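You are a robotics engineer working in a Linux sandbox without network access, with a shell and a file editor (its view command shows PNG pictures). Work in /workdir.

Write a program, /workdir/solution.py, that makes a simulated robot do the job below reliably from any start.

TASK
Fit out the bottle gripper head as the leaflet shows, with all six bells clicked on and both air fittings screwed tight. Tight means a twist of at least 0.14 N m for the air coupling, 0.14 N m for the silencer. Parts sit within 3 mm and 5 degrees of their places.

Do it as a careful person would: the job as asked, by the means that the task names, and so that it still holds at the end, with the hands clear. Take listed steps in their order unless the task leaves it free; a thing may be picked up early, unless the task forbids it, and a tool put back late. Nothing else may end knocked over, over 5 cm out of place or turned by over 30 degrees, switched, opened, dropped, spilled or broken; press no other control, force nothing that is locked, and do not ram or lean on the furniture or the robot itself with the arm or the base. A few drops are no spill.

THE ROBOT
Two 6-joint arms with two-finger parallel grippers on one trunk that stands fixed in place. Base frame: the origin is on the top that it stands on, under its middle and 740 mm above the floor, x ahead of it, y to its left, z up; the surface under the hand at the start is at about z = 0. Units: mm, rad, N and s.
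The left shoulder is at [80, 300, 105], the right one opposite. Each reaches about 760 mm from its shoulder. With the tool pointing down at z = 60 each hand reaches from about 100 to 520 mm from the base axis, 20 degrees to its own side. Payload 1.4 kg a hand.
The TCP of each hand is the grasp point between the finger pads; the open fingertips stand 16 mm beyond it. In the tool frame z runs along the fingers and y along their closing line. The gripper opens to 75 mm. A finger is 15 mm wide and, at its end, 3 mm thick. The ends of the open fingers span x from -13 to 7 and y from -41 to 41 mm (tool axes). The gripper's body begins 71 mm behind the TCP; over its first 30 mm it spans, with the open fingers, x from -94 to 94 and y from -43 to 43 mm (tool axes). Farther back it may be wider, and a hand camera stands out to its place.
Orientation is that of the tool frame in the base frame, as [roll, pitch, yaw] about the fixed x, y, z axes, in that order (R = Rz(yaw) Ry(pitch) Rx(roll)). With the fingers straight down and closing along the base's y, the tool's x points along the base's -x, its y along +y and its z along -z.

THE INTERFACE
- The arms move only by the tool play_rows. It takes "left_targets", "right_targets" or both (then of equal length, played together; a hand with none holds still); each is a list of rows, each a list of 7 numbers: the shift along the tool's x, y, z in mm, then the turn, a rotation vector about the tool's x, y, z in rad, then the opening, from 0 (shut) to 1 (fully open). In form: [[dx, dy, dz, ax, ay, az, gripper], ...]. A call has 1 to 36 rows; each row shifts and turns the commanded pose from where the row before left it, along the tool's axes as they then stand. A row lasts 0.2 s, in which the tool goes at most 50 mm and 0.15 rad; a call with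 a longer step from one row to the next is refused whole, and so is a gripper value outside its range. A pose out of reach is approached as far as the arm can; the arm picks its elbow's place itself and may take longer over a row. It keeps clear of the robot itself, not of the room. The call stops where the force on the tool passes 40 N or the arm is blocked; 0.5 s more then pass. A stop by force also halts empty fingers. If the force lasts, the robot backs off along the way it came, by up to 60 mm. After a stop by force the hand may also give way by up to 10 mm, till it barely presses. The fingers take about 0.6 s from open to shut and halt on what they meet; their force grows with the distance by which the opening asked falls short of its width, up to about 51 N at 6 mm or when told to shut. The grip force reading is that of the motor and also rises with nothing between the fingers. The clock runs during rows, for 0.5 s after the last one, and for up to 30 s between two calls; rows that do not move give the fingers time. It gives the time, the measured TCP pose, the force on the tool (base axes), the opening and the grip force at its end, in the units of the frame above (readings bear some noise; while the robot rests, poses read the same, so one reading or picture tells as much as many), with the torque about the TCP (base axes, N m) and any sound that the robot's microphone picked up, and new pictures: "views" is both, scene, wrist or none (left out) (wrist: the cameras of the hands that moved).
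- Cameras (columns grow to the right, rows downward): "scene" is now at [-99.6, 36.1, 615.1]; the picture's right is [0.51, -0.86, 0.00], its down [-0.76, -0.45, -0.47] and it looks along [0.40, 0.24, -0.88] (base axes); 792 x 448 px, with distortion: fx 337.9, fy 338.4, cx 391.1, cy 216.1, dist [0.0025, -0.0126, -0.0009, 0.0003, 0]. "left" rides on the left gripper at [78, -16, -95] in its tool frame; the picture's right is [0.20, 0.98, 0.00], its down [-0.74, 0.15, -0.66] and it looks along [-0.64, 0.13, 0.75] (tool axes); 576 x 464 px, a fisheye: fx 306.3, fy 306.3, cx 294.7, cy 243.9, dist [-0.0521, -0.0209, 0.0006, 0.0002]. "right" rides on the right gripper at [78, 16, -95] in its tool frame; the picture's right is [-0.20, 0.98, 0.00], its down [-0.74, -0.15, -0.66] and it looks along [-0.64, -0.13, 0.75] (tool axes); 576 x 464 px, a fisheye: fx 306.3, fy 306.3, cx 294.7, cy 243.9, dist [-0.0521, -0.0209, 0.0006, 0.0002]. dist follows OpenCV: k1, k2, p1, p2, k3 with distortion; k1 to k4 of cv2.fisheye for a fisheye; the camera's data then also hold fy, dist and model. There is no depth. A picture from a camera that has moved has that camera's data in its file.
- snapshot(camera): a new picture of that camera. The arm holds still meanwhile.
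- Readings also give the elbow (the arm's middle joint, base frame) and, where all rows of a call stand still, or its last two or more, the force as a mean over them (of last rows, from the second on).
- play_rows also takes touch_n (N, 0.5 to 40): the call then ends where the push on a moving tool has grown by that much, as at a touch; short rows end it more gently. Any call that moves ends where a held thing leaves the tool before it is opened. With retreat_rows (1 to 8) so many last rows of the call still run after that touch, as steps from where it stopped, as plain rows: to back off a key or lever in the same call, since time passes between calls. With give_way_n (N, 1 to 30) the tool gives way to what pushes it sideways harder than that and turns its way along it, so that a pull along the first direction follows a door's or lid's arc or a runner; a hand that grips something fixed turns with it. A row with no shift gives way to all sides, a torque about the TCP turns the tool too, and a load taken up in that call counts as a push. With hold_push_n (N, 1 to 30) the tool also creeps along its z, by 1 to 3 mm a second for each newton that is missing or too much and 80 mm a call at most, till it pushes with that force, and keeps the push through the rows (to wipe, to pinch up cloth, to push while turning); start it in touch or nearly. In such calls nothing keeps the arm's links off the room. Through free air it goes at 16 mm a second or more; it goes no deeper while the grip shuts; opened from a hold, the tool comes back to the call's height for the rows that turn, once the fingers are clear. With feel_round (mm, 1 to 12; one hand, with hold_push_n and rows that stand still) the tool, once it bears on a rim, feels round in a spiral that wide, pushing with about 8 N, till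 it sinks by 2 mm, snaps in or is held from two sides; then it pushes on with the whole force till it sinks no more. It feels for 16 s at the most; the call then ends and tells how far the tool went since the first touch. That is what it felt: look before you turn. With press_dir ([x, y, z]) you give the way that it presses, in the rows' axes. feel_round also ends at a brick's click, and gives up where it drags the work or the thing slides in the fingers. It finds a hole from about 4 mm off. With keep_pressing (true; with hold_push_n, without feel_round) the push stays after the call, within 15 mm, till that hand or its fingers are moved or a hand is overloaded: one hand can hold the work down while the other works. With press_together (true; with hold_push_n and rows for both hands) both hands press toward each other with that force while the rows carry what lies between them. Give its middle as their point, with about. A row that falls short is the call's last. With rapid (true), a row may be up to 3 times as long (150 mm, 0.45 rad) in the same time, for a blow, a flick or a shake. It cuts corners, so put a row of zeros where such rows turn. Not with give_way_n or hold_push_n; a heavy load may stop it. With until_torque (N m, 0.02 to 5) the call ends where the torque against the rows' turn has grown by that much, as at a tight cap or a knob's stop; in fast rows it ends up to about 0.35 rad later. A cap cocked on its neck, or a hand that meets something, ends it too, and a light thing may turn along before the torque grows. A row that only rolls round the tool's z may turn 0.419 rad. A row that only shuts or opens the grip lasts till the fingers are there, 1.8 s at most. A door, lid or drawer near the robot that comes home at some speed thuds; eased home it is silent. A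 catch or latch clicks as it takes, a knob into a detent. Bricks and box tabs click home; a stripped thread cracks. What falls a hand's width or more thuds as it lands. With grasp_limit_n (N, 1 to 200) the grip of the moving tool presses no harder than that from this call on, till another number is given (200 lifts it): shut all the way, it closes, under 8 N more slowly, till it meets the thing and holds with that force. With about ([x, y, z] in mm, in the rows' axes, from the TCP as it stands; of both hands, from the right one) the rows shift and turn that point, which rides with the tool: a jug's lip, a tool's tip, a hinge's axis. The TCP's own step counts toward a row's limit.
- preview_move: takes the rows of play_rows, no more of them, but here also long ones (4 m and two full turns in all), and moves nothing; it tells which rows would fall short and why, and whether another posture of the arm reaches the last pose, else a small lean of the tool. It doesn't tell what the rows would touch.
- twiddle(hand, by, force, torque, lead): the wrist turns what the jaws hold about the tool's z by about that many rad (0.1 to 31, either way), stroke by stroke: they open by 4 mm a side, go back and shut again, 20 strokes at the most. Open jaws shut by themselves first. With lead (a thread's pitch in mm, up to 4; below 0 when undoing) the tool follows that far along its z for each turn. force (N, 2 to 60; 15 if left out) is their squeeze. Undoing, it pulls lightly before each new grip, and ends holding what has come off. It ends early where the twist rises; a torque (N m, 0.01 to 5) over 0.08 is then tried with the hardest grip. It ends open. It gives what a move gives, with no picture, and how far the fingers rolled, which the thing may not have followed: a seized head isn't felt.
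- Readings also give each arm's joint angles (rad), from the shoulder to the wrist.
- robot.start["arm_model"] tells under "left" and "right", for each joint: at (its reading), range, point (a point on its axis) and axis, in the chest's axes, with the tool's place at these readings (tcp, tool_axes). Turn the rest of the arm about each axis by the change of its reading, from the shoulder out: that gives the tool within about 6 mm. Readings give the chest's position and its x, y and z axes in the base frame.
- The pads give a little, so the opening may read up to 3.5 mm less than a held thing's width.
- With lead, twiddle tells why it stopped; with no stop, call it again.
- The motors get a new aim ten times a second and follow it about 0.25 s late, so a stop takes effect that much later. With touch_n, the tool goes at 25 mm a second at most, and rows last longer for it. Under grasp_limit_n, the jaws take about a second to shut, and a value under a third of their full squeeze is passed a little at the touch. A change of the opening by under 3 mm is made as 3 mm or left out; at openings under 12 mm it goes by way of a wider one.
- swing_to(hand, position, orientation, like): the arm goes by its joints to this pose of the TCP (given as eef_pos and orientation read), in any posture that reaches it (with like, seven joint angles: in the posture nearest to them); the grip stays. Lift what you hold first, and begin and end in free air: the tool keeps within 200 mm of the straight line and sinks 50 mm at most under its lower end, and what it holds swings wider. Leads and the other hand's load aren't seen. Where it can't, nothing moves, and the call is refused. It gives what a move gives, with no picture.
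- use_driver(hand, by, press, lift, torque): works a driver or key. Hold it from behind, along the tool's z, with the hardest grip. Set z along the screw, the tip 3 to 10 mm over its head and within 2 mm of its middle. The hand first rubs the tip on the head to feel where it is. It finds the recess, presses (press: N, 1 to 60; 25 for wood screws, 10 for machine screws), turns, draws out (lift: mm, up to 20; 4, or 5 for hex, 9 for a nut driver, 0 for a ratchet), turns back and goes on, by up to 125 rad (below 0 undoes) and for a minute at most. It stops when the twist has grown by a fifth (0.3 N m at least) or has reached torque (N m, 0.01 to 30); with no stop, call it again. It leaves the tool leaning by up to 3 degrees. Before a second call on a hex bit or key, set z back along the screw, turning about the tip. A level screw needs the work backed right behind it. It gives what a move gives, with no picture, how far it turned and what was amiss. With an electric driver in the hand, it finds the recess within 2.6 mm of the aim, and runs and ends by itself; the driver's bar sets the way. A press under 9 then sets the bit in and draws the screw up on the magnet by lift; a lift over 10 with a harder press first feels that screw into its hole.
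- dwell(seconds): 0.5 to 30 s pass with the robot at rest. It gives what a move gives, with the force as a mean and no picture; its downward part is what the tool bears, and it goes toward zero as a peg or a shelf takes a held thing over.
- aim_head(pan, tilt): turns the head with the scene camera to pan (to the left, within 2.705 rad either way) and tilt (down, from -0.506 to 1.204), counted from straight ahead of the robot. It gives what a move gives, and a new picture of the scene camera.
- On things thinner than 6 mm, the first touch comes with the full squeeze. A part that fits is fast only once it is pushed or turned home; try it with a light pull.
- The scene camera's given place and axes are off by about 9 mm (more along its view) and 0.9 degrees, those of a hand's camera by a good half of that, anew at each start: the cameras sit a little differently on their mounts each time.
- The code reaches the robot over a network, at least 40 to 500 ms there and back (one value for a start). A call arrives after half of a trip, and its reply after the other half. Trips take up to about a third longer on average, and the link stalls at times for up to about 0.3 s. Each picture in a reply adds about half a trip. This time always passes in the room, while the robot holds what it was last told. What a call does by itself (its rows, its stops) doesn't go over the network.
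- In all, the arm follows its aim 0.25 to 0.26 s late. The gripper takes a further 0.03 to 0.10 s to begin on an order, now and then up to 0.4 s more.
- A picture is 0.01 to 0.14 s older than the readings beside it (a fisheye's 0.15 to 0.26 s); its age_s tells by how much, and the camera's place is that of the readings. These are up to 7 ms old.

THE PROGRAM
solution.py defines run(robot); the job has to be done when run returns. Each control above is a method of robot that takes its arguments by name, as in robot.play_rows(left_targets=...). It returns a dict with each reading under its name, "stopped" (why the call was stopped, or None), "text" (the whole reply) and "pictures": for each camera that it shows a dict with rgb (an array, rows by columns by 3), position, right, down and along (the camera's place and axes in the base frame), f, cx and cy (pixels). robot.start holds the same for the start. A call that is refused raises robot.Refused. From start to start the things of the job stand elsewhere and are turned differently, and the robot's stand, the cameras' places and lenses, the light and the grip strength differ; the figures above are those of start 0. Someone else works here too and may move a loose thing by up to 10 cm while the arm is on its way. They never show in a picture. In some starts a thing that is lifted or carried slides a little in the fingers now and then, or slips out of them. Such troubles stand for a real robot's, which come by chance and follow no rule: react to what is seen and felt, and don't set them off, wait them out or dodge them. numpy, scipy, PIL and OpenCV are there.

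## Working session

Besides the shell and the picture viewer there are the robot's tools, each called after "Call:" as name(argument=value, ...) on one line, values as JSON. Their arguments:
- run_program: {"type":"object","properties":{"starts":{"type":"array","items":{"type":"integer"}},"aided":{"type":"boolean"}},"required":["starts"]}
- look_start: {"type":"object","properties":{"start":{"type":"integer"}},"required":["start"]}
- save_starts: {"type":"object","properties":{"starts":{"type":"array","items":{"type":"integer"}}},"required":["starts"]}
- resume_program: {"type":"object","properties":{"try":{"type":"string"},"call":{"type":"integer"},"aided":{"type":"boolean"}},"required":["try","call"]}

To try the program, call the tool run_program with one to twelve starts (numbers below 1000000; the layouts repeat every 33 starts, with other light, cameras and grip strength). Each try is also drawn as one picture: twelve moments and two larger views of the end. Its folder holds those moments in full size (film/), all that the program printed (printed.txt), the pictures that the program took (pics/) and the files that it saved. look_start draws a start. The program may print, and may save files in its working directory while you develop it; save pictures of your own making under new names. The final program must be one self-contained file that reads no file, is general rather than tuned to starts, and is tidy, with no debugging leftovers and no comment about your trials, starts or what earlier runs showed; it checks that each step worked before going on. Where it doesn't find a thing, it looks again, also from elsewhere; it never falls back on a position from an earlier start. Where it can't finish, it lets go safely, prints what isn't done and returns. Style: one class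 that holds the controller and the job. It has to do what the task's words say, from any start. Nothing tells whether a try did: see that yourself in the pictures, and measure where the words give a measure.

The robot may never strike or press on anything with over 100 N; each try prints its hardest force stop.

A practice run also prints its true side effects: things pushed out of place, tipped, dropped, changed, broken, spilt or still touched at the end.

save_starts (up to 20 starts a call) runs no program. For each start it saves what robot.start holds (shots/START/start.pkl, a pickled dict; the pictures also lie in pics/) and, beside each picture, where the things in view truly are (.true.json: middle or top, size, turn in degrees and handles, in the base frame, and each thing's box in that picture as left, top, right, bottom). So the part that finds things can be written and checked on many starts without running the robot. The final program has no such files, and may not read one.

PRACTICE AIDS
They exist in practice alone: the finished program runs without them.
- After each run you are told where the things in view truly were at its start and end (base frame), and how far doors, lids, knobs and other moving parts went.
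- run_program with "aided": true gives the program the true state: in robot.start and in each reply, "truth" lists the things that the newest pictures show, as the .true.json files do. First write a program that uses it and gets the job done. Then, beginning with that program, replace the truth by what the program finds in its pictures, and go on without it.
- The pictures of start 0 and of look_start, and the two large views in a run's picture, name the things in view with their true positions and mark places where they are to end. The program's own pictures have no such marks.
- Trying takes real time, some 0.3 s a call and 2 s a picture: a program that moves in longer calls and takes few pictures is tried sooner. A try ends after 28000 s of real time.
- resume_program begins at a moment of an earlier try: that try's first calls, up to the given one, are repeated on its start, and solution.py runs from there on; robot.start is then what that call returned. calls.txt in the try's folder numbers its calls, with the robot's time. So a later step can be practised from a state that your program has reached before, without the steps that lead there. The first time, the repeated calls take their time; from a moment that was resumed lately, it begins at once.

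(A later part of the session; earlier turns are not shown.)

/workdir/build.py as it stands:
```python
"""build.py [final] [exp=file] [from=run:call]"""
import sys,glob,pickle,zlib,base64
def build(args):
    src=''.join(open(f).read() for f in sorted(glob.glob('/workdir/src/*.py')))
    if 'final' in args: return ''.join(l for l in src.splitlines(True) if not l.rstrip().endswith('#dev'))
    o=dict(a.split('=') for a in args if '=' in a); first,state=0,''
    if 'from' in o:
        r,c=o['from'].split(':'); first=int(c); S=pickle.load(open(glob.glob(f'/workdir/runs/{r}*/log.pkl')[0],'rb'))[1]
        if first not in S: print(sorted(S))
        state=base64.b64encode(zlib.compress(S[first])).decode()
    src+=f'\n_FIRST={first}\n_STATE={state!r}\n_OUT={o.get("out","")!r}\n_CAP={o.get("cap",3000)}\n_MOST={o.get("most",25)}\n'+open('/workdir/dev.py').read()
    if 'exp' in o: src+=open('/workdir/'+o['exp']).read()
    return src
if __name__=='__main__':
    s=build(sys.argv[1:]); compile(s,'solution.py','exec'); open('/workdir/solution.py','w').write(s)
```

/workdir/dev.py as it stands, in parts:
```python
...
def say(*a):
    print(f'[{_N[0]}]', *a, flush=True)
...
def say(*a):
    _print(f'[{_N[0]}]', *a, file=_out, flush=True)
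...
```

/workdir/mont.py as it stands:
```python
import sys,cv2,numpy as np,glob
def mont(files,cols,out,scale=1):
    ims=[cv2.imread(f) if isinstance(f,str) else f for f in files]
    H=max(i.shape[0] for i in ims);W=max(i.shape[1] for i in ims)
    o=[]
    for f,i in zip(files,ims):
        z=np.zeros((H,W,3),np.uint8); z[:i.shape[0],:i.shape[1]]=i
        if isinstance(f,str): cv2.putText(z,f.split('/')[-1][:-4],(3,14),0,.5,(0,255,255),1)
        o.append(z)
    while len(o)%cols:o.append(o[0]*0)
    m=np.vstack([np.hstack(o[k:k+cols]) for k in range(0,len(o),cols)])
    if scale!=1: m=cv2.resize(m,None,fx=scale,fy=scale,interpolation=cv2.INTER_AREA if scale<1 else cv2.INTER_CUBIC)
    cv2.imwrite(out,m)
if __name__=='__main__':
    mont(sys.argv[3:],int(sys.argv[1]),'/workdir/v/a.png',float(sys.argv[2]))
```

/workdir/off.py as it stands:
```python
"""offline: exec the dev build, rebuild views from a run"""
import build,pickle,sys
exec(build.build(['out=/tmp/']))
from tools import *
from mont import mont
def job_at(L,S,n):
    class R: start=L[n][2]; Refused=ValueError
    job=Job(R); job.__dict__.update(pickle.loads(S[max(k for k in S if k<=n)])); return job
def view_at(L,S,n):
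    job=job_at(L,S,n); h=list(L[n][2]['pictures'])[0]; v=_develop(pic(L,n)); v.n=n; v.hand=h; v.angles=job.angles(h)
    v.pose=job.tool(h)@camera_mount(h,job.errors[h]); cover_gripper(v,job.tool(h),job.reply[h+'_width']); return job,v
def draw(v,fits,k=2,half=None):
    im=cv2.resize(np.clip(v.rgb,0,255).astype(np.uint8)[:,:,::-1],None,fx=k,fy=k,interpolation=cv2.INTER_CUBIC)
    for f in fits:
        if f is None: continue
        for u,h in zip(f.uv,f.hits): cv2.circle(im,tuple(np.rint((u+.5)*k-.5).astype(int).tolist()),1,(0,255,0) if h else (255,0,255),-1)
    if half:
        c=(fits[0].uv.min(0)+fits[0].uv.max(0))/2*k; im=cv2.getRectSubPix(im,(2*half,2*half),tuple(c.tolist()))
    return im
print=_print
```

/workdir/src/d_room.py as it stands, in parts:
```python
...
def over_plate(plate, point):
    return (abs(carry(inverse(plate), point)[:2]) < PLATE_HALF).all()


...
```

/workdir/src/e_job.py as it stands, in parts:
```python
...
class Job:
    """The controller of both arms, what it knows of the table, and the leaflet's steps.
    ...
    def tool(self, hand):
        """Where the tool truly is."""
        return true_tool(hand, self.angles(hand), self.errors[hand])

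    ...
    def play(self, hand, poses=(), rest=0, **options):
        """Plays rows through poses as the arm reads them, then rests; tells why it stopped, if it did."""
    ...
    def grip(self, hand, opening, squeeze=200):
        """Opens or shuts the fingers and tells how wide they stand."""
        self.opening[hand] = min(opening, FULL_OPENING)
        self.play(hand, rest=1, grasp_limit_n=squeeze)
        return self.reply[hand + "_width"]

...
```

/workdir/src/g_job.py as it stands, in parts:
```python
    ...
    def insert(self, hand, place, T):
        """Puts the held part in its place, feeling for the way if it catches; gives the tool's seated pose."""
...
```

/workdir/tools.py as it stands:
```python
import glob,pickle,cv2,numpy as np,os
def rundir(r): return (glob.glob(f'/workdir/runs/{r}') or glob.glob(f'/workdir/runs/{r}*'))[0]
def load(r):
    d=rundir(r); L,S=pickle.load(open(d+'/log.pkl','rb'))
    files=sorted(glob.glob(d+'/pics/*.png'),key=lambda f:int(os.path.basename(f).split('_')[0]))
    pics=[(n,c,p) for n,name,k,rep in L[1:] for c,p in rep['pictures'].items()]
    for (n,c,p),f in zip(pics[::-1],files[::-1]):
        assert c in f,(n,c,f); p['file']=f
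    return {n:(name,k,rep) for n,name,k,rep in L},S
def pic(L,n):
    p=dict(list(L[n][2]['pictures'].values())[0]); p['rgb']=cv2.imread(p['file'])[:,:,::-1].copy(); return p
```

```bash
cd /workdir && cat x10.py; cat > /tmp/a5.py <<'E'
import os,glob,re,pickle,numpy as np
os.chdir('/workdir'); import sys; sys.path.insert(0,'/workdir')
exec(open('off.py').read())
for d in sorted(glob.glob('runs/0[12]*_start*')):
    if int(d[5:8])<15 or not os.path.exists(d+'/log.pkl'): continue
    L,S=load(d[5:]); out=[]
    for n in sorted(L):
        r=L[n][2]
        if 'left the tool' in str(r.get('stopped')):
            h='left' if 'left hand' in r['stopped'] else 'right'
            out.append(f"{n}:z{r[h+'_eef_pos'][2]:.0f}{'T' if r.get('heard') else ''}")
    if out: print(d[5:],*out)
E
python3 /tmp/a5.py
```

```text
_rng = np.random.default_rng(int(_tm.time() * 1e6) % 2 ** 31)
_release = Job.release
def _cocking(self, hand):
    if self.held.kind == 'sleeve' and _rng.uniform() < 0.3:
        T = self.tool(hand); c = (T @ self.held.pose)[:3, 3]; a = _rng.uniform(0, 6.28); h = _rng.uniform(2, 9)
        say('  COCKING', a, h)
        try: self.glide(hand, [above(T, h), pose(c + [0, 0, h], (0.1 + h / 60) * np.array([np.cos(a), np.sin(a), 0])) @ pose(-c) @ T], 5)
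        except RuntimeError: pass
    return _release(self, hand)
Job.release = _cocking
016_start0 214:z36 215:z36 374:z82 379:z149 600:z148T
016_start3 273:z52
016_start4 588:z162T
016_start6 266:z122 267:z122 268:z146 270:z161 272:z160 275:z140 280:z80 322:z46 343:z160 493:z139
016_start8 248:z164 304:z96 305:z96 311:z69 312:z70 315:z164 318:z137 320:z147 322:z163 323:z164 325:z142 329:z143
018_start0 373:z143 610:z146
018_start19 439:z190T 490:z111
018_start22 291:z31
018_start6 586:z168T
020_start7 362:z51
021_start16 68:z172T 176:z122 422:z138 438:z163T 641:z156T
021_start9 116:z158T 536:z128
022_start18 139:z159T 257:z37
022_start24 69:z116 321:z163T 478:z155 493:z173
022_start25 128:z115 441:z160 488:z167
022_start26 343:z160T 401:z160
022_start30 495:z187T
```

```bash
cd /workdir && cat > x11.py <<'E'

_rng = np.random.default_rng(int(_tm.time() * 1e6) % 2 ** 31)
_pick, _play, _look = Job.pick, Job.play, Job.look
_DROP = [None]
def _pick2(self, plan):
    ok = _pick(self, plan)
    _DROP[0] = int(_rng.integers(1, 21)) if ok and _rng.uniform() < 0.2 else None
    return ok
def _look2(self, hand):
    _DROP[0] = None
    return _look(self, hand)
def _play2(self, hand, poses=(), rest=0, **options):
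    if _DROP[0] is not None and self.held and not options:
        if len(poses) >= _DROP[0]:
            k, _DROP[0] = _DROP[0], None
            _play(self, hand, poses[:k]); keep = self.opening[hand]
            self.grip(hand, self.held.how.width + (9 if self.held.how.aside else 14)); self.play(hand, rest=2); self.grip(hand, keep)
            say('  DROPPED', self.held.kind, self.tool(hand)[:3, 3].round(), 'over plate' if over_plate(self.plate, self.tool(hand)[:3, 3]) else '')
            self.reply['stopped'] = 'injected drop'
            return 'injected drop'
        _DROP[0] -= len(poses)
    return _play(self, hand, poses, rest, **options)
Job.pick, Job.play, Job.look = _pick2, _play2, _look2
E
python3 build.py exp=x11.py cap=2600 most=22
```

```text
(no output)
```

Call:
run_program(starts=[40,51,61,62,64,65,33,34,35,52,54,55])

```text
start 40: the program ran to its end; ended at 588 s after 241 calls; force stops 0; side effects: none; picture: runs/023_start40/film.png
truly, at the start (base frame, mm): centring pin middle [680.0, -212.0, 18.0], turned 25.0 degrees; rubber sleeve middle [786.0, -412.0, 17.0], turned 66.0 degrees; centring pin middle [366.0, -328.0, 18.0], turned 107.0 degrees; rubber sleeve middle [532.0, -377.0, 17.0], turned -119.0 degrees; centring pin middle [283.0, -402.0, 18.0], turned 178.0 degrees; rubber sleeve middle [486.0, -490.0, 17.0], turned -32.0 degrees; centring pin middle [393.0, -494.0, 18.0], turned 112.0 degrees; rubber sleeve middle [626.0, -410.0, 17.0], turned 38.0 degrees; centring pin middle [452.0, -49.0, 18.0], turned 116.0 degrees; rubber sleeve middle [593.0, -101.0, 17.0], turned 136.0 degrees; centring pin middle [727.0, -151.0, 18.0], turned -163.0 degrees; rubber sleeve middle [585.0, -321.0, 17.0],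 turned 139.0 degrees; guide bell middle [129.0, -25.0, 25.0], turned -28.0 degrees; guide bell middle [270.0, 26.0, 25.0], turned -122.0 degrees; guide bell middle [47.0, 153.0, 25.0], turned -156.0 degrees; guide bell middle [-82.0, -52.0, 25.0], turned -73.0 degrees
truly, at the end (base frame, mm): centring pin middle [364.0, -202.0, 52.0], turned 42.0 degrees; rubber sleeve middle [786.0, -412.0, 17.0], turned 66.0 degrees; centring pin middle [364.0, -86.0, 52.0], turned 136.0 degrees; rubber sleeve middle [532.0, -377.0, 17.0], turned -119.0 degrees; centring pin middle [422.0, -145.0, 52.0], turned -122.0 degrees; rubber sleeve middle [486.0, -490.0, 17.0], turned -32.0 degrees; centring pin middle [480.0, -202.0, 52.0], turned 158.0 degrees; rubber sleeve middle [626.0, -410.0, 17.0], turned 38.0 degrees; centring pin middle [422.0, -261.0, 52.0], turned 84.0 degrees; rubber sleeve middle [593.0, -101.0, 17.0], turned 136.0 degrees; centring pin middle [751.0, -204.0, 12.0], turned -133.0 degrees; rubber sleeve middle [585.0, -321.0, 17.0], turned 139.0 degrees; guide bell middle [129.0, -25.0, 25.0], turned -28.0 degrees; guide bell middle [270.0, 26.0, 25.0], turned -122.0 degrees; guide bell middle [47.0, 153.0, 25.0], turned -156.0 degrees; guide bell middle [-82.0, -52.0, 25.0], turned -73.0 degrees
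[241] 1 mishaps; Not done: pin, sleeve, bell, coupling, silencer

start 51: the program ran to its end; ended at 1710 s after 896 calls; force stops 0; side effects: none; picture: runs/023_start51/film.png
truly, at the start (base frame, mm): centring pin middle [299.0, -452.0, 18.0], turned 3.0 degrees; rubber sleeve middle [244.0, -667.0, 17.0], turned -163.0 degrees; centring pin middle [68.0, -470.0, 18.0], turned 139.0 degrees; rubber sleeve middle [521.0, -727.0, 17.0], turned 59.0 degrees; centring pin middle [259.0, -566.0, 18.0], turned 147.0 degrees; rubber sleeve middle [152.0, -414.0, 17.0], turned 160.0 degrees; centring pin middle [339.0, -625.0, 18.0], turned 132.0 degrees; rubber sleeve middle [415.0, -211.0, 17.0], turned 140.0 degrees; centring pin middle [483.0, -490.0, 18.0], turned 1.0 degrees; rubber sleeve middle [414.0, -438.0, 17.0], turned -104.0 degrees; centring pin middle [478.0, -605.0, 18.0], turned -26.0 degrees; rubber sleeve middle [251.0, -775.0, 17.0], turned -56.0 degrees; guide bell middle [481.0, 201.0, 25.0], turned 158.0 degrees; guide bell middle [597.0, 17.0, 25.0], turned 68.0 degrees; guide bell middle [127.0, -121.0, 25.0], turned -26.0 degrees; guide bell middle [478.0, -116.0, 25.0], turned 98.0 degrees
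truly, at the end (base frame, mm): rubber sleeve middle [347.0, -167.0, 56.0], turned -75.0 degrees; centring pin middle [264.0, -168.0, 52.0], turned -71.0 degrees; rubber sleeve middle [264.0, -332.0, 56.0], turned 90.0 degrees; rubber sleeve middle [264.0, -168.0, 56.0], turned -71.0 degrees; rubber sleeve middle [347.0, -250.0, 56.0], turned 132.0 degrees; rubber sleeve middle [347.0, -332.0, 56.0], turned -114.0 degrees; rubber sleeve middle [264.0, -250.0, 56.0], turned -4.0 degrees; guide bell middle [264.0, -168.0, 71.0], turned 112.0 degrees; guide bell middle [264.0, -250.0, 71.0], turned 53.0 degrees; guide bell middle [346.0, -168.0, 71.0], turned -42.0 degrees; guide bell middle [346.0, -250.0, 71.0], turned 67.0 degrees; guide bell middle [346.0, -333.0, 71.0], turned 41.0 degrees; guide bell middle [264.0, -333.0, 71.0], turned -165.0 degrees; air coupling middle [305.0, -104.0, 62.0], turned 80.0 degrees; silencer middle [305.0, -396.0, 63.0], turned 55.0 degrees
[896] 8 mishaps; The head is fitted out.

start 61: the program ran to its end; ended at 712 s after 421 calls; force stops 0; side effects: none; picture: runs/023_start61/film.png
truly, at the start (base frame, mm): centring pin middle [450.0, 115.0, 18.0], turned -127.0 degrees; rubber sleeve middle [427.0, -203.0, 17.0], turned -15.0 degrees; centring pin middle [346.0, -235.0, 18.0], turned -90.0 degrees; rubber sleeve middle [643.0, -153.0, 17.0], turned 62.0 degrees; centring pin middle [415.0, -289.0, 18.0], turned -170.0 degrees; rubber sleeve middle [433.0, -6.0, 17.0], turned 102.0 degrees; centring pin middle [454.0, -117.0, 18.0], turned 68.0 degrees; rubber sleeve middle [149.0, 107.0, 17.0], turned 12.0 degrees; centring pin middle [308.0, -60.0, 18.0], turned 151.0 degrees; rubber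 sleeve middle [567.0, -171.0, 17.0], turned -27.0 degrees; centring pin middle [219.0, -248.0, 18.0], turned -29.0 degrees; rubber sleeve middle [178.0, -74.0, 17.0], turned 39.0 degrees; guide bell middle [393.0, 612.0, 25.0], turned -78.0 degrees; guide bell middle [274.0, 362.0, 25.0], turned -89.0 degrees; guide bell middle [466.0, 314.0, 25.0], turned 120.0 degrees; guide bell middle [157.0, 341.0, 25.0], turned -7.0 degrees
truly, at the end (base frame, mm): centring pin middle [347.0, 150.0, 52.0], turned -153.0 degrees; rubber sleeve middle [427.0, -203.0, 17.0], turned -15.0 degrees; centring pin middle [407.0, -135.0, 12.0], turned -44.0 degrees; rubber sleeve middle [643.0, -153.0, 17.0], turned 62.0 degrees; centring pin middle [264.0, 68.0, 52.0], turned -110.0 degrees; rubber sleeve middle [433.0, -6.0, 17.0], turned 102.0 degrees; centring pin middle [347.0, 232.0, 52.0], turned 75.0 degrees; rubber sleeve middle [149.0, 107.0, 17.0], turned 12.0 degrees; centring pin middle [346.0, 67.0, 52.0], turned 162.0 degrees; rubber sleeve middle [567.0, -171.0, 17.0], turned -27.0 degrees; centring pin middle [264.0, 150.0, 52.0], turned 61.0 degrees; rubber sleeve middle [178.0, -74.0, 17.0], turned 39.0 degrees; guide bell middle [393.0, 612.0, 25.0], turned -78.0 degrees; guide bell middle [274.0, 362.0, 25.0], turned -89.0 degrees; guide bell middle [466.0, 314.0, 25.0], turned 120.0 degrees; guide bell middle [157.0, 341.0, 25.0], turned -7.0 degrees
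[422] 23 mishaps; on.py", line 2023, in f
    if _LOG[-1][3]['time'] > _CAP or _MISHAPS[0] > _MOST: raise KeyError('cap')
                                                          ^^^^^^^^^^^^^^^^^^^^^
KeyError: 'cap'

start 62: the program ran to its end; ended at 1325 s after 851 calls; force stops 0; side effects: none; picture: runs/023_start62/film.png
truly, at the start (base frame, mm): rubber sleeve middle [424.0, -99.0, 17.0], turned -76.0 degrees; centring pin middle [165.0, -320.0, 18.0], turned -138.0 degrees; rubber sleeve middle [403.0, -588.0, 17.0], turned -114.0 degrees; centring pin middle [-3.0, -524.0, 18.0], turned 78.0 degrees; rubber sleeve middle [272.0, -394.0, 17.0], turned -110.0 degrees; centring pin middle [438.0, -367.0, 18.0], turned 1.0 degrees; rubber sleeve middle [369.0, -191.0, 17.0], turned -116.0 degrees; centring pin middle [369.0, -472.0, 18.0], turned -70.0 degrees; rubber sleeve middle [213.0, -488.0, 17.0], turned 129.0 degrees; centring pin middle [375.0, -375.0, 18.0], turned 116.0 degrees; rubber sleeve middle [204.0, -608.0, 17.0], turned -98.0 degrees; guide bell middle [85.0, -118.0, 25.0], turned -24.0 degrees; guide bell middle [351.0, 294.0, 25.0], turned -42.0 degrees; guide bell middle [136.0, 45.0, 25.0], turned -142.0 degrees; guide bell middle [544.0, 179.0, 25.0], turned -70.0 degrees; guide bell middle [245.0, 237.0, 25.0], turned 100.0 degrees
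truly, at the end (base frame, mm): centring pin middle [214.0, -150.0, 52.0], turned 173.0 degrees; rubber sleeve middle [214.0, -67.0, 56.0], turned -67.0 degrees; centring pin middle [214.0, -233.0, 52.0], turned 3.0 degrees; rubber sleeve middle [213.0, -150.0, 56.0], turned -22.0 degrees; centring pin middle [213.0, -68.0, 52.0], turned -115.0 degrees; rubber sleeve middle [296.0, -150.0, 56.0], turned -45.0 degrees; rubber sleeve middle [296.0, -67.0, 56.0], turned -90.0 degrees; centring pin middle [297.0, -150.0, 52.0], turned -10.0 degrees; rubber sleeve middle [297.0, -232.0, 56.0], turned -176.0 degrees; centring pin middle [296.0, -67.0, 52.0], turned 176.0 degrees; rubber sleeve middle [214.0, -233.0, 56.0], turned 4.0 degrees; guide bell middle [296.0, -150.0, 71.0], turned -24.0 degrees; guide bell middle [214.0, -150.0, 71.0], turned -118.0 degrees; guide bell middle [296.0, -67.0, 71.0], turned 173.0 degrees; guide bell middle [214.0, -233.0, 71.0], turned -145.0 degrees; guide bell middle [296.0, -232.0, 71.0], turned 39.0 degrees
[851] 9 mishaps; The head is fitted out.

start 64: the program ran to its end; ended at 1368 s after 849 calls; force stops 0; side effects: none; picture: runs/023_start64/film.png
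truly, at the start (base frame, mm): centring pin middle [418.0, -471.0, 18.0], turned -37.0 degrees; rubber sleeve middle [519.0, -530.0, 17.0], turned 79.0 degrees; centring pin middle [247.0, -390.0, 18.0], turned -14.0 degrees; rubber sleeve middle [143.0, -233.0, 17.0], turned -33.0 degrees; centring pin middle [12.0, -499.0, 18.0], turned 85.0 degrees; rubber sleeve middle [325.0, -539.0, 17.0], turned 110.0 degrees; centring pin middle [434.0, -105.0, 18.0], turned -148.0 degrees; rubber sleeve middle [363.0, -397.0, 17.0], turned 43.0 degrees; centring pin middle [381.0, -247.0, 18.0], turned 92.0 degrees; rubber sleeve middle [357.0, -675.0, 17.0], turned -116.0 degrees; centring pin middle [436.0, -405.0, 18.0], turned 76.0 degrees; rubber sleeve middle [590.0, -543.0, 17.0], turned -64.0 degrees; guide bell middle [79.0, -138.0, 25.0], turned -112.0 degrees; guide bell middle [380.0, 63.0, 25.0], turned -86.0 degrees; guide bell middle [221.0, 263.0, 25.0], turned -26.0 degrees; guide bell middle [99.0, 84.0, 25.0], turned 95.0 degrees
truly, at the end (base frame, mm): centring pin middle [297.0, -118.0, 52.0], turned 23.0 degrees; rubber sleeve middle [296.0, -283.0, 56.0], turned 124.0 degrees; centring pin middle [214.0, -283.0, 52.0], turned 47.0 degrees; rubber sleeve middle [214.0, -201.0, 56.0], turned -136.0 degrees; rubber sleeve middle [297.0, -118.0, 56.0], turned -177.0 degrees; centring pin middle [214.0, -200.0, 52.0], turned -177.0 degrees; rubber sleeve middle [296.0, -201.0, 56.0], turned 89.0 degrees; centring pin middle [213.0, -118.0, 52.0], turned 137.0 degrees; rubber sleeve middle [214.0, -118.0, 56.0], turned -12.0 degrees; centring pin middle [296.0, -199.0, 52.0], turned 106.0 degrees; rubber sleeve middle [214.0, -283.0, 56.0], turned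 6.0 degrees; guide bell middle [214.0, -282.0, 71.0], turned 158.0 degrees; guide bell middle [214.0, -200.0, 71.0], turned -132.0 degrees; guide bell middle [296.0, -283.0, 71.0], turned 161.0 degrees; guide bell middle [296.0, -200.0, 71.0], turned -42.0 degrees; guide bell middle [214.0, -118.0, 71.0], turned 144.0 degrees
[849] 9 mishaps; The head is fitted out.

start 65: the program ran to its end; ended at 1545 s after 784 calls; force stops 2, the hardest at 46 N; side effects: neck pin is still touched; picture: runs/023_start65/film.png
truly, at the start (base frame, mm): centring pin middle [249.0, -385.0, 18.0], turned -45.0 degrees; rubber sleeve middle [178.0, -14.0, 17.0], turned 46.0 degrees; centring pin middle [423.0, -107.0, 18.0], turned 4.0 degrees; rubber sleeve middle [446.0, -207.0, 17.0], turned -71.0 degrees; centring pin middle [273.0, -518.0, 18.0], turned 7.0 degrees; rubber sleeve middle [403.0, -305.0, 17.0], turned -111.0 degrees; centring pin middle [630.0, -392.0, 18.0], turned -84.0 degrees; rubber sleeve middle [412.0, -427.0, 17.0], turned -166.0 degrees; centring pin middle [504.0, -412.0, 18.0], turned 95.0 degrees; rubber sleeve middle [185.0, -103.0, 17.0], turned -37.0 degrees; centring pin middle [266.0, -273.0, 18.0], turned 148.0 degrees; rubber sleeve middle [627.0, -330.0, 17.0], turned 23.0 degrees; guide bell middle [461.0, -4.0, 25.0], turned 5.0 degrees; guide bell middle [534.0, 209.0, 25.0], turned -99.0 degrees; guide bell middle [358.0, 236.0, 25.0], turned 171.0 degrees; guide bell middle [149.0, 415.0, 25.0], turned 99.0 degrees
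truly, at the end (base frame, mm): centring pin middle [264.0, 33.0, 52.0], turned 61.0 degrees; rubber sleeve middle [178.0, -14.0, 17.0], turned 46.0 degrees; centring pin middle [422.0, -24.0, 12.0], turned 107.0 degrees; rubber sleeve middle [446.0, -207.0, 17.0], turned -71.0 degrees; centring pin middle [347.0, 33.0, 52.0], turned 112.0 degrees; rubber sleeve middle [403.0, -305.0, 17.0], turned -111.0 degrees; centring pin middle [347.0, -50.0, 88.0], turned 1.0 degrees; rubber sleeve middle [185.0, -103.0, 17.0], turned -37.0 degrees; centring pin middle [346.0, -50.0, 52.0], turned -152.0 degrees; rubber sleeve middle [627.0, -330.0, 17.0], turned 23.0 degrees; guide bell middle [462.0, -4.0, 25.0], turned 5.0 degrees; guide bell middle [534.0, 209.0, 25.0], turned -99.0 degrees; guide bell middle [358.0, 236.0, 25.0], turned 171.0 degrees; guide bell middle [149.0, 415.0, 25.0], turned 99.0 degrees; guide bell middle [431.0, 448.0, 25.0], turned -31.0 degrees; guide bell middle [469.0, 126.0, 25.0], turned -106.0 degrees
[785] 23 mishaps; on.py", line 2023, in f
    if _LOG[-1][3]['time'] > _CAP or _MISHAPS[0] > _MOST: raise KeyError('cap')
                                                          ^^^^^^^^^^^^^^^^^^^^^
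KeyError: 'cap'

start 33: the program ran to its end; ended at 609 s after 261 calls; force stops 0; side effects: none; picture: runs/023_start33/film.png
truly, at the start (base frame, mm): centring pin middle [262.0, 23.0, 18.0], turned -83.0 degrees; rubber sleeve middle [273.0, -50.0, 17.0], turned 67.0 degrees; centring pin middle [495.0, 17.0, 18.0], turned -34.0 degrees; rubber sleeve middle [159.0, 143.0, 17.0], turned 38.0 degrees; centring pin middle [371.0, -103.0, 18.0], turned 16.0 degrees; rubber sleeve middle [235.0, -135.0, 17.0], turned -9.0 degrees; centring pin middle [496.0, 157.0, 18.0], turned -106.0 degrees; rubber sleeve middle [416.0, 244.0, 17.0], turned 14.0 degrees; centring pin middle [358.0, 44.0, 18.0], turned 161.0 degrees; rubber sleeve middle [508.0, -55.0, 17.0], turned 129.0 degrees; centring pin middle [628.0, -50.0, 18.0], turned 151.0 degrees; rubber sleeve middle [308.0, -233.0, 17.0], turned 124.0 degrees; guide bell middle [69.0, 460.0, 25.0], turned 95.0 degrees; guide bell middle [439.0, 723.0, 25.0], turned 56.0 degrees; guide bell middle [243.0, 590.0, 25.0], turned 74.0 degrees; guide bell middle [351.0, 447.0, 25.0], turned 139.0 degrees
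truly, at the end (base frame, mm): centring pin middle [347.0, 250.0, 52.0], turned -37.0 degrees; rubber sleeve middle [273.0, -50.0, 17.0], turned 67.0 degrees; centring pin middle [264.0, 250.0, 52.0], turned -4.0 degrees; rubber sleeve middle [159.0, 143.0, 17.0], turned 38.0 degrees; centring pin middle [264.0, 168.0, 52.0], turned 46.0 degrees; rubber sleeve middle [235.0, -135.0, 17.0], turned -9.0 degrees; centring pin middle [347.0, 332.0, 52.0], turned -92.0 degrees; rubber sleeve middle [416.0, 244.0, 17.0], turned 14.0 degrees; centring pin middle [347.0, 167.0, 52.0], turned 176.0 degrees; rubber sleeve middle [508.0, -55.0, 17.0], turned 129.0 degrees; centring pin middle [539.0, -79.0, 12.0], turned -168.0 degrees; rubber sleeve middle [308.0, -233.0, 17.0], turned 124.0 degrees; guide bell middle [69.0, 460.0, 25.0], turned 95.0 degrees; guide bell middle [439.0, 723.0, 25.0], turned 56.0 degrees; guide bell middle [243.0, 590.0, 25.0], turned 74.0 degrees; guide bell middle [351.0, 447.0, 25.0], turned 139.0 degrees
[261] 1 mishaps; Not done: pin, sleeve, bell, coupling, silencer

start 34: the program ran to its end; ended at 1075 s after 464 calls; force stops 4, the hardest at 50 N; side effects: none; picture: runs/023_start34/film.png
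truly, at the start (base frame, mm): centring pin middle [556.0, -590.0, 18.0], turned 35.0 degrees; rubber sleeve middle [380.0, -454.0, 17.0], turned 28.0 degrees; centring pin middle [291.0, -453.0, 18.0], turned 137.0 degrees; rubber sleeve middle [471.0, -615.0, 17.0], turned -130.0 degrees; centring pin middle [219.0, -745.0, 18.0], turned -55.0 degrees; rubber sleeve middle [38.0, -501.0, 17.0], turned -117.0 degrees; centring pin middle [399.0, -317.0, 18.0], turned 161.0 degrees; rubber sleeve middle [63.0, -594.0, 17.0], turned -27.0 degrees; centring pin middle [438.0, -525.0, 18.0], turned -66.0 degrees; rubber sleeve middle [285.0, -538.0, 17.0], turned -135.0 degrees; centring pin middle [434.0, -712.0, 18.0], turned -4.0 degrees; rubber sleeve middle [168.0, -280.0, 17.0], turned 64.0 degrees; guide bell middle [601.0, -28.0, 25.0], turned -31.0 degrees; guide bell middle [251.0, 180.0, 25.0], turned 89.0 degrees; guide bell middle [158.0, -60.0, 25.0], turned -93.0 degrees; guide bell middle [420.0, -223.0, 25.0], turned -88.0 degrees
truly, at the end (base frame, mm): centring pin middle [264.0, -167.0, 52.0], turned 65.0 degrees; rubber sleeve middle [380.0, -454.0, 17.0], turned 28.0 degrees; centring pin middle [347.0, -250.0, 52.0], turned 150.0 degrees; rubber sleeve middle [471.0, -615.0, 17.0], turned -130.0 degrees; centring pin middle [264.0, -250.0, 52.0], turned -15.0 degrees; rubber sleeve middle [38.0, -501.0, 17.0], turned -117.0 degrees; centring pin middle [287.0, -201.0, 46.0], turned -86.0 degrees; rubber sleeve middle [63.0, -594.0, 17.0], turned -27.0 degrees; centring pin middle [347.0, -167.0, 52.0], turned 8.0 degrees; rubber sleeve middle [285.0, -538.0, 17.0], turned -135.0 degrees; centring pin middle [346.0, -332.0, 52.0], turned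 40.0 degrees; rubber sleeve middle [168.0, -280.0, 17.0], turned 64.0 degrees; guide bell middle [601.0, -28.0, 25.0], turned -31.0 degrees; guide bell middle [251.0, 180.0, 25.0], turned 89.0 degrees; guide bell middle [158.0, -60.0, 25.0], turned -93.0 degrees; guide bell middle [420.0, -223.0, 25.0], turned -88.0 degrees
[464] 8 mishaps; Not done: pin, sleeve, bell, coupling, silencer

start 35: the program ran to its end; ended at 606 s after 241 calls; force stops 0; side effects: none; picture: runs/023_start35/film.png
truly, at the start (base frame, mm): centring pin middle [139.0, 236.0, 18.0], turned -26.0 degrees; rubber sleeve middle [211.0, 300.0, 17.0], turned 108.0 degrees; centring pin middle [614.0, -23.0, 18.0], turned -163.0 degrees; rubber sleeve middle [414.0, 198.0, 17.0], turned 172.0 degrees; centring pin middle [565.0, -90.0, 18.0], turned -170.0 degrees; rubber sleeve middle [80.0, -96.0, 17.0], turned -129.0 degrees; centring pin middle [416.0, -35.0, 18.0], turned 72.0 degrees; rubber sleeve middle [520.0, -9.0, 17.0], turned -37.0 degrees; centring pin middle [396.0, -182.0, 18.0], turned -9.0 degrees; rubber sleeve middle [230.0, -69.0, 17.0], turned -124.0 degrees; centring pin middle [89.0, 2.0, 18.0], turned 35.0 degrees; rubber sleeve middle [312.0, -47.0, 17.0], turned 62.0 degrees; guide bell middle [309.0, 504.0, 25.0], turned 14.0 degrees; guide bell middle [411.0, 473.0, 25.0], turned -102.0 degrees; guide bell middle [547.0, 556.0, 25.0], turned 144.0 degrees; guide bell middle [152.0, 636.0, 25.0], turned 20.0 degrees
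truly, at the end (base frame, mm): centring pin middle [267.0, 243.0, 52.0], turned 37.0 degrees; rubber sleeve middle [211.0, 300.0, 17.0], turned 108.0 degrees; centring pin middle [614.0, -23.0, 18.0], turned -163.0 degrees; rubber sleeve middle [414.0, 198.0, 17.0], turned 172.0 degrees; centring pin middle [565.0, -90.0, 18.0], turned -170.0 degrees; rubber sleeve middle [80.0, -96.0, 17.0], turned -129.0 degrees; centring pin middle [346.0, 167.0, 52.0], turned 88.0 degrees; rubber sleeve middle [520.0, -9.0, 17.0], turned -37.0 degrees; centring pin middle [264.0, 168.0, 52.0], turned 35.0 degrees; rubber sleeve middle [230.0, -69.0, 17.0], turned -124.0 degrees; centring pin middle [346.0, 249.0, 52.0], turned 170.0 degrees; rubber sleeve middle [312.0, -47.0, 17.0], turned 62.0 degrees; guide bell middle [309.0, 504.0, 25.0], turned 14.0 degrees; guide bell middle [411.0, 473.0, 25.0], turned -102.0 degrees; guide bell middle [547.0, 556.0, 25.0], turned 144.0 degrees; guide bell middle [152.0, 636.0, 25.0], turned 20.0 degrees
[241] 1 mishaps; Not done: pin, sleeve, bell, coupling, silencer

start 52: the program ran to its end; ended at 688 s after 444 calls; force stops 0; side effects: none; picture: runs/023_start52/film.png
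truly, at the start (base frame, mm): centring pin middle [361.0, -44.0, 18.0], turned 129.0 degrees; rubber sleeve middle [454.0, -102.0, 17.0], turned -180.0 degrees; centring pin middle [548.0, -150.0, 18.0], turned -24.0 degrees; rubber sleeve middle [399.0, 82.0, 17.0], turned 121.0 degrees; centring pin middle [209.0, -109.0, 18.0], turned 16.0 degrees; rubber sleeve middle [246.0, -207.0, 17.0], turned -126.0 degrees; centring pin middle [435.0, -226.0, 18.0], turned -163.0 degrees; rubber sleeve middle [131.0, 195.0, 17.0], turned 105.0 degrees; centring pin middle [429.0, 188.0, 18.0], turned -154.0 degrees; rubber sleeve middle [156.0, 264.0, 17.0], turned 51.0 degrees; centring pin middle [310.0, 73.0, 18.0], turned -18.0 degrees; rubber sleeve middle [641.0, -5.0, 17.0], turned 176.0 degrees; guide bell middle [51.0, 523.0, 25.0], turned 90.0 degrees; guide bell middle [142.0, 422.0, 25.0], turned 19.0 degrees; guide bell middle [300.0, 701.0, 25.0], turned 62.0 degrees; guide bell middle [418.0, 277.0, 25.0], turned 53.0 degrees
truly, at the end (base frame, mm): centring pin middle [346.0, 250.0, 52.0], turned 160.0 degrees; rubber sleeve middle [454.0, -102.0, 17.0], turned -180.0 degrees; centring pin middle [300.0, 154.0, 46.0], turned -49.0 degrees; rubber sleeve middle [399.0, 82.0, 17.0], turned 121.0 degrees; centring pin middle [347.0, 333.0, 52.0], turned 2.0 degrees; rubber sleeve middle [246.0, -207.0, 17.0], turned -126.0 degrees; centring pin middle [264.0, 168.0, 52.0], turned -103.0 degrees; rubber sleeve middle [131.0, 195.0, 17.0], turned 105.0 degrees; centring pin middle [347.0, 167.0, 52.0], turned -169.0 degrees; rubber sleeve middle [156.0, 264.0, 17.0], turned 51.0 degrees; centring pin middle [310.0, 73.0, 18.0], turned -18.0 degrees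; rubber sleeve middle [641.0, -5.0, 17.0], turned 176.0 degrees; guide bell middle [51.0, 523.0, 25.0], turned 90.0 degrees; guide bell middle [418.0, 277.0, 25.0], turned 53.0 degrees; guide bell middle [499.0, 761.0, 25.0], turned -160.0 degrees; guide bell middle [171.0, 618.0, 25.0], turned -12.0 degrees
[445] 23 mishaps; on.py", line 2023, in f
    if _LOG[-1][3]['time'] > _CAP or _MISHAPS[0] > _MOST: raise KeyError('cap')
                                                          ^^^^^^^^^^^^^^^^^^^^^
KeyError: 'cap'

start 54: the program ran to its end; ended at 1556 s after 814 calls; force stops 0; side effects: none; picture: runs/023_start54/film.png
truly, at the start (base frame, mm): centring pin middle [527.0, -97.0, 18.0], turned 135.0 degrees; rubber sleeve middle [339.0, -495.0, 17.0], turned 140.0 degrees; centring pin middle [648.0, -239.0, 18.0], turned -15.0 degrees; rubber sleeve middle [737.0, -424.0, 17.0], turned -26.0 degrees; centring pin middle [691.0, -352.0, 18.0], turned 8.0 degrees; rubber sleeve middle [610.0, -326.0, 17.0], turned 8.0 degrees; centring pin middle [408.0, -76.0, 18.0], turned 87.0 degrees; rubber sleeve middle [385.0, -388.0, 17.0], turned -58.0 degrees; centring pin middle [489.0, -304.0, 18.0], turned -162.0 degrees; rubber sleeve middle [542.0, -205.0, 17.0], turned -114.0 degrees; centring pin middle [585.0, -544.0, 18.0], turned -166.0 degrees; rubber sleeve middle [518.0, -480.0, 17.0], turned -111.0 degrees; guide bell middle [124.0, 148.0, 25.0], turned -124.0 degrees; guide bell middle [369.0, 5.0, 25.0], turned 106.0 degrees; guide bell middle [-118.0, 86.0, 25.0], turned 78.0 degrees; guide bell middle [-39.0, 200.0, 25.0], turned 1.0 degrees
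truly, at the end (base frame, mm): rubber sleeve middle [352.0, -144.0, 56.0], turned -162.0 degrees; rubber sleeve middle [235.0, -144.0, 56.0], turned 37.0 degrees; rubber sleeve middle [292.0, -202.0, 56.0], turned 29.0 degrees; centring pin middle [235.0, -144.0, 52.0], turned 72.0 degrees; rubber sleeve middle [409.0, -202.0, 56.0], turned -32.0 degrees; rubber sleeve middle [351.0, -261.0, 56.0], turned -116.0 degrees; centring pin middle [293.0, -85.0, 52.0], turned -120.0 degrees; rubber sleeve middle [293.0, -86.0, 56.0], turned -50.0 degrees; guide bell middle [293.0, -202.0, 71.0], turned -75.0 degrees; guide bell middle [351.0, -144.0, 71.0], turned 91.0 degrees; guide bell middle [351.0, -261.0, 71.0], turned 138.0 degrees; guide bell middle [234.0, -144.0, 71.0], turned 47.0 degrees; guide bell middle [293.0, -86.0, 71.0], turned 62.0 degrees; guide bell middle [409.0, -202.0, 71.0], turned 165.0 degrees; air coupling middle [218.0, -70.0, 62.0], turned -60.0 degrees; silencer middle [425.0, -276.0, 63.0], turned -150.0 degrees
[814] 7 mishaps; The head is fitted out.

start 55: the program ran to its end; ended at 981 s after 465 calls; force stops 0; side effects: none; picture: runs/023_start55/film.png
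truly, at the start (base frame, mm): centring pin middle [401.0, -406.0, 18.0], turned -5.0 degrees; rubber sleeve middle [544.0, -261.0, 17.0], turned -1.0 degrees; centring pin middle [760.0, -168.0, 18.0], turned 9.0 degrees; rubber sleeve middle [334.0, -313.0, 17.0], turned 127.0 degrees; centring pin middle [649.0, -272.0, 18.0], turned 113.0 degrees; rubber sleeve middle [707.0, -437.0, 17.0], turned 148.0 degrees; centring pin middle [552.0, -121.0, 18.0], turned 78.0 degrees; rubber sleeve middle [505.0, -469.0, 17.0], turned 38.0 degrees; centring pin middle [696.0, -63.0, 18.0], turned 127.0 degrees; rubber sleeve middle [767.0, -269.0, 17.0], turned 12.0 degrees; centring pin middle [478.0, -212.0, 18.0], turned 30.0 degrees; rubber sleeve middle [725.0, -335.0, 17.0], turned -1.0 degrees; guide bell middle [277.0, -215.0, 25.0], turned 171.0 degrees; guide bell middle [259.0, 301.0, 25.0], turned -60.0 degrees; guide bell middle [463.0, -36.0, 25.0], turned -78.0 degrees; guide bell middle [108.0, 165.0, 25.0], turned 14.0 degrees
truly, at the end (base frame, mm): centring pin middle [410.0, -131.0, 52.0], turned 40.0 degrees; rubber sleeve middle [292.0, -15.0, 56.0], turned 36.0 degrees; centring pin middle [234.0, -73.0, 52.0], turned 51.0 degrees; rubber sleeve middle [409.0, -131.0, 56.0], turned 143.0 degrees; centring pin middle [351.0, -190.0, 52.0], turned 113.0 degrees; rubber sleeve middle [822.0, -446.0, 17.0], turned 136.0 degrees; centring pin middle [351.0, -73.0, 52.0], turned 84.0 degrees; rubber sleeve middle [351.0, -74.0, 56.0], turned 105.0 degrees; centring pin middle [293.0, -131.0, 52.0], turned 127.0 degrees; rubber sleeve middle [351.0, -190.0, 56.0], turned 31.0 degrees; centring pin middle [292.0, -15.0, 52.0], turned 121.0 degrees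; rubber sleeve middle [234.0, -73.0, 56.0], turned 53.0 degrees; guide bell middle [277.0, -215.0, 25.0], turned 171.0 degrees; guide bell middle [259.0, 301.0, 25.0], turned -60.0 degrees; guide bell middle [-117.0, 18.0, 25.0], turned -53.0 degrees; guide bell middle [463.0, -36.0, 25.0], turned -78.0 degrees
[465] 2 mishaps; Not done: sleeve, bell, coupling, silencer
```

```bash
cd /workdir; for s in 35 40 33; do echo == $s; grep -vE 'search|^\[[0-9]+\] (sleeve|bell|coupling|silencer) \[' runs/023_start$s/say.txt | tail -n +2 | cut -c1-170 | awk 'NR>0' | grep -E 'cost|DROP|!!|no plan|pick|pin \[|tumbled' | head -24; done
```

```text
== 35
[24] pin left cost -7.3 [436. -29.  -2.] 0 -> [ 41.26 -82.52   0.  ] lean 20 t 66.9
[27]   pick (0.98, array([-2.49,  1.69,  1.21]))
[59] pin right cost -10.4 [ 414. -174.   -1.] 0 -> [-41.26 -82.52   0.  ] lean 29 t 147.3
[62]   pick (0.87, array([ 0.6 , -0.19,  0.75]))
[80] pin left cost 4.0 [105.   6.  -1.] 0 -> [41.26  0.    0.  ] lean 11 t 184.7
[83]   pick (0.98, array([0.94, 2.93, 0.03]))
[100] pin left cost 6.8 [154. 242.  -1.] 0 -> [41.26 82.52  0.  ] lean 11 t 214.4
[104]   pick (1.0, array([-0.1 ,  0.15,  0.29]))
[113]   DROPPED pin [266. 274. 185.] over plate
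[113] !! Trying again: a swing was stopped: injected drop
[125]   tumbled pin None (np.float64(0.9655172413793104), array([289.27, 240.18,  61.68]), np.float64(148.1916623739818))
[241] !! Not done: pin, sleeve, bell, coupling, silencer
== 40
[18] pin right cost -10.6 [ 388. -511.   -0.] 0 -> [ 41.26 -82.52   0.  ] lean 9 t 53.7
[21]   pick (0.93, array([0.18, 0.73, 1.33]))
[37] pin right cost -9.6 [ 279. -418.   -0.] 0 -> [41.26  0.    0.  ] lean 9 t 79.6
[41]   pick (0.93, array([0.28, 0.77, 1.17]))
[57] pin right cost -9.0 [ 362. -344.    1.] 0 -> [41.26 82.52  0.  ] lean 9 t 106.7
[61]   pick (0.96, array([-0.7 , -0.19,  0.23]))
[77] pin right cost -8.9 [453. -60.  -2.] 0 -> [-41.26 -82.52   0.  ] lean 9 t 132.3
[81]   pick (0.96, array([-1.36, -4.15,  1.69]))
[97] pin right cost 6.3 [ 678. -231.   -0.] 0 -> [ 330. -465.   34.] lean 38 t 157.5
[101]   pick (0.77, array([2.73, 2.79, 1.26]))
[113] pin right cost -7.8 [ 335. -468.    0.] 0 -> [-41.26   0.     0.  ] lean 9 t 181.9
[117]   pick (0.92, array([0.12, 1.17, 1.07]))
[134] pin right cost 12.8 [ 728. -167.    1.] 0 -> [ 381. -448.   34.] lean 53 t 207.6
[138]   pick (0.78, array([ 0.49, -2.52, -0.  ]))
[146]   DROPPED pin [ 709. -172.  116.] 
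[146] !! Trying again: a move was stopped: injected drop
[154] pin no plan, missing 0
[154] pin [(744, -208, 18, 112, 368)]
[157] pin no plan, missing 0
[157] pin [(744, -208, 18, 112, 368)]
[160] pin no plan, missing 0
[160] pin [(744, -208, 18, 112, 368)]
[163] pin no plan, missing 0
[163] pin [(744, -208, 18, 112, 368)]
== 33
[23] pin left cost -8.0 [364.  47.  -1.] 0 -> [ 41.26 -82.52   0.  ] lean 9 t 69.5
[26]   pick (0.95, array([ 0.02,  2.56, -0.01]))
[43] pin left cost -7.4 [268.  29.   0.] 0 -> [41.26  0.    0.  ] lean 9 t 97.4
[47]   pick (0.97, array([-0.86, -0.85, -0.65]))
[78] pin right cost -10.3 [376. -98.  -1.] 0 -> [-41.26 -82.52   0.  ] lean 29 t 165.1
[81]   pick (0.92, array([-1.57,  0.85,  0.84]))
[100] pin left cost -6.8 [506. 161.  -1.] 0 -> [41.26 82.52  0.  ] lean 9 t 202.5
[103]   pick (1.0, array([-2.55, -0.47,  0.47]))
[120] pin left cost -2.9 [501.  20.  -1.] 0 -> [-41.26   0.     0.  ] lean 20 t 232.2
[124]   pick (0.97, array([-0.02,  0.96, -0.05]))
[143] pin right cost 8.3 [632. -47.  -1.] 0 -> [197.  -8.  33.] lean 46 t 266.6
[146]   pick (0.8, array([ 1.16, -0.53,  2.59]))
[160] pin left cost -5.4 [202.  -3.   0.] 0 -> [-41.26  82.52   0.  ] lean 9 t 302.6
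[163]   pick (0.97, array([-1.59, -0.25,  0.13]))
[172]   DROPPED pin [295. 143. 170.] over plate
[172] !! Trying again: a swing was stopped: injected drop
[183]   tumbled pin False (np.float64(0.2564102564102564), array([237.55, 190.17,  96.5 ]), np.float64(123.05289494977563))
[183]   tumbled pin False (np.float64(0.7666666666666667), array([255.95, 184.42,  73.14]), np.float64(120.8298896149447))
[183] pin no plan, missing 0
[183] pin [(256, 184, 73, 120, 132)]
[186] pin no plan, missing 0
[186] pin [(256, 184, 73, 120, 132)]
[189] pin no plan, missing 0
[189] pin [(256, 184, 73, 120, 132)]
```

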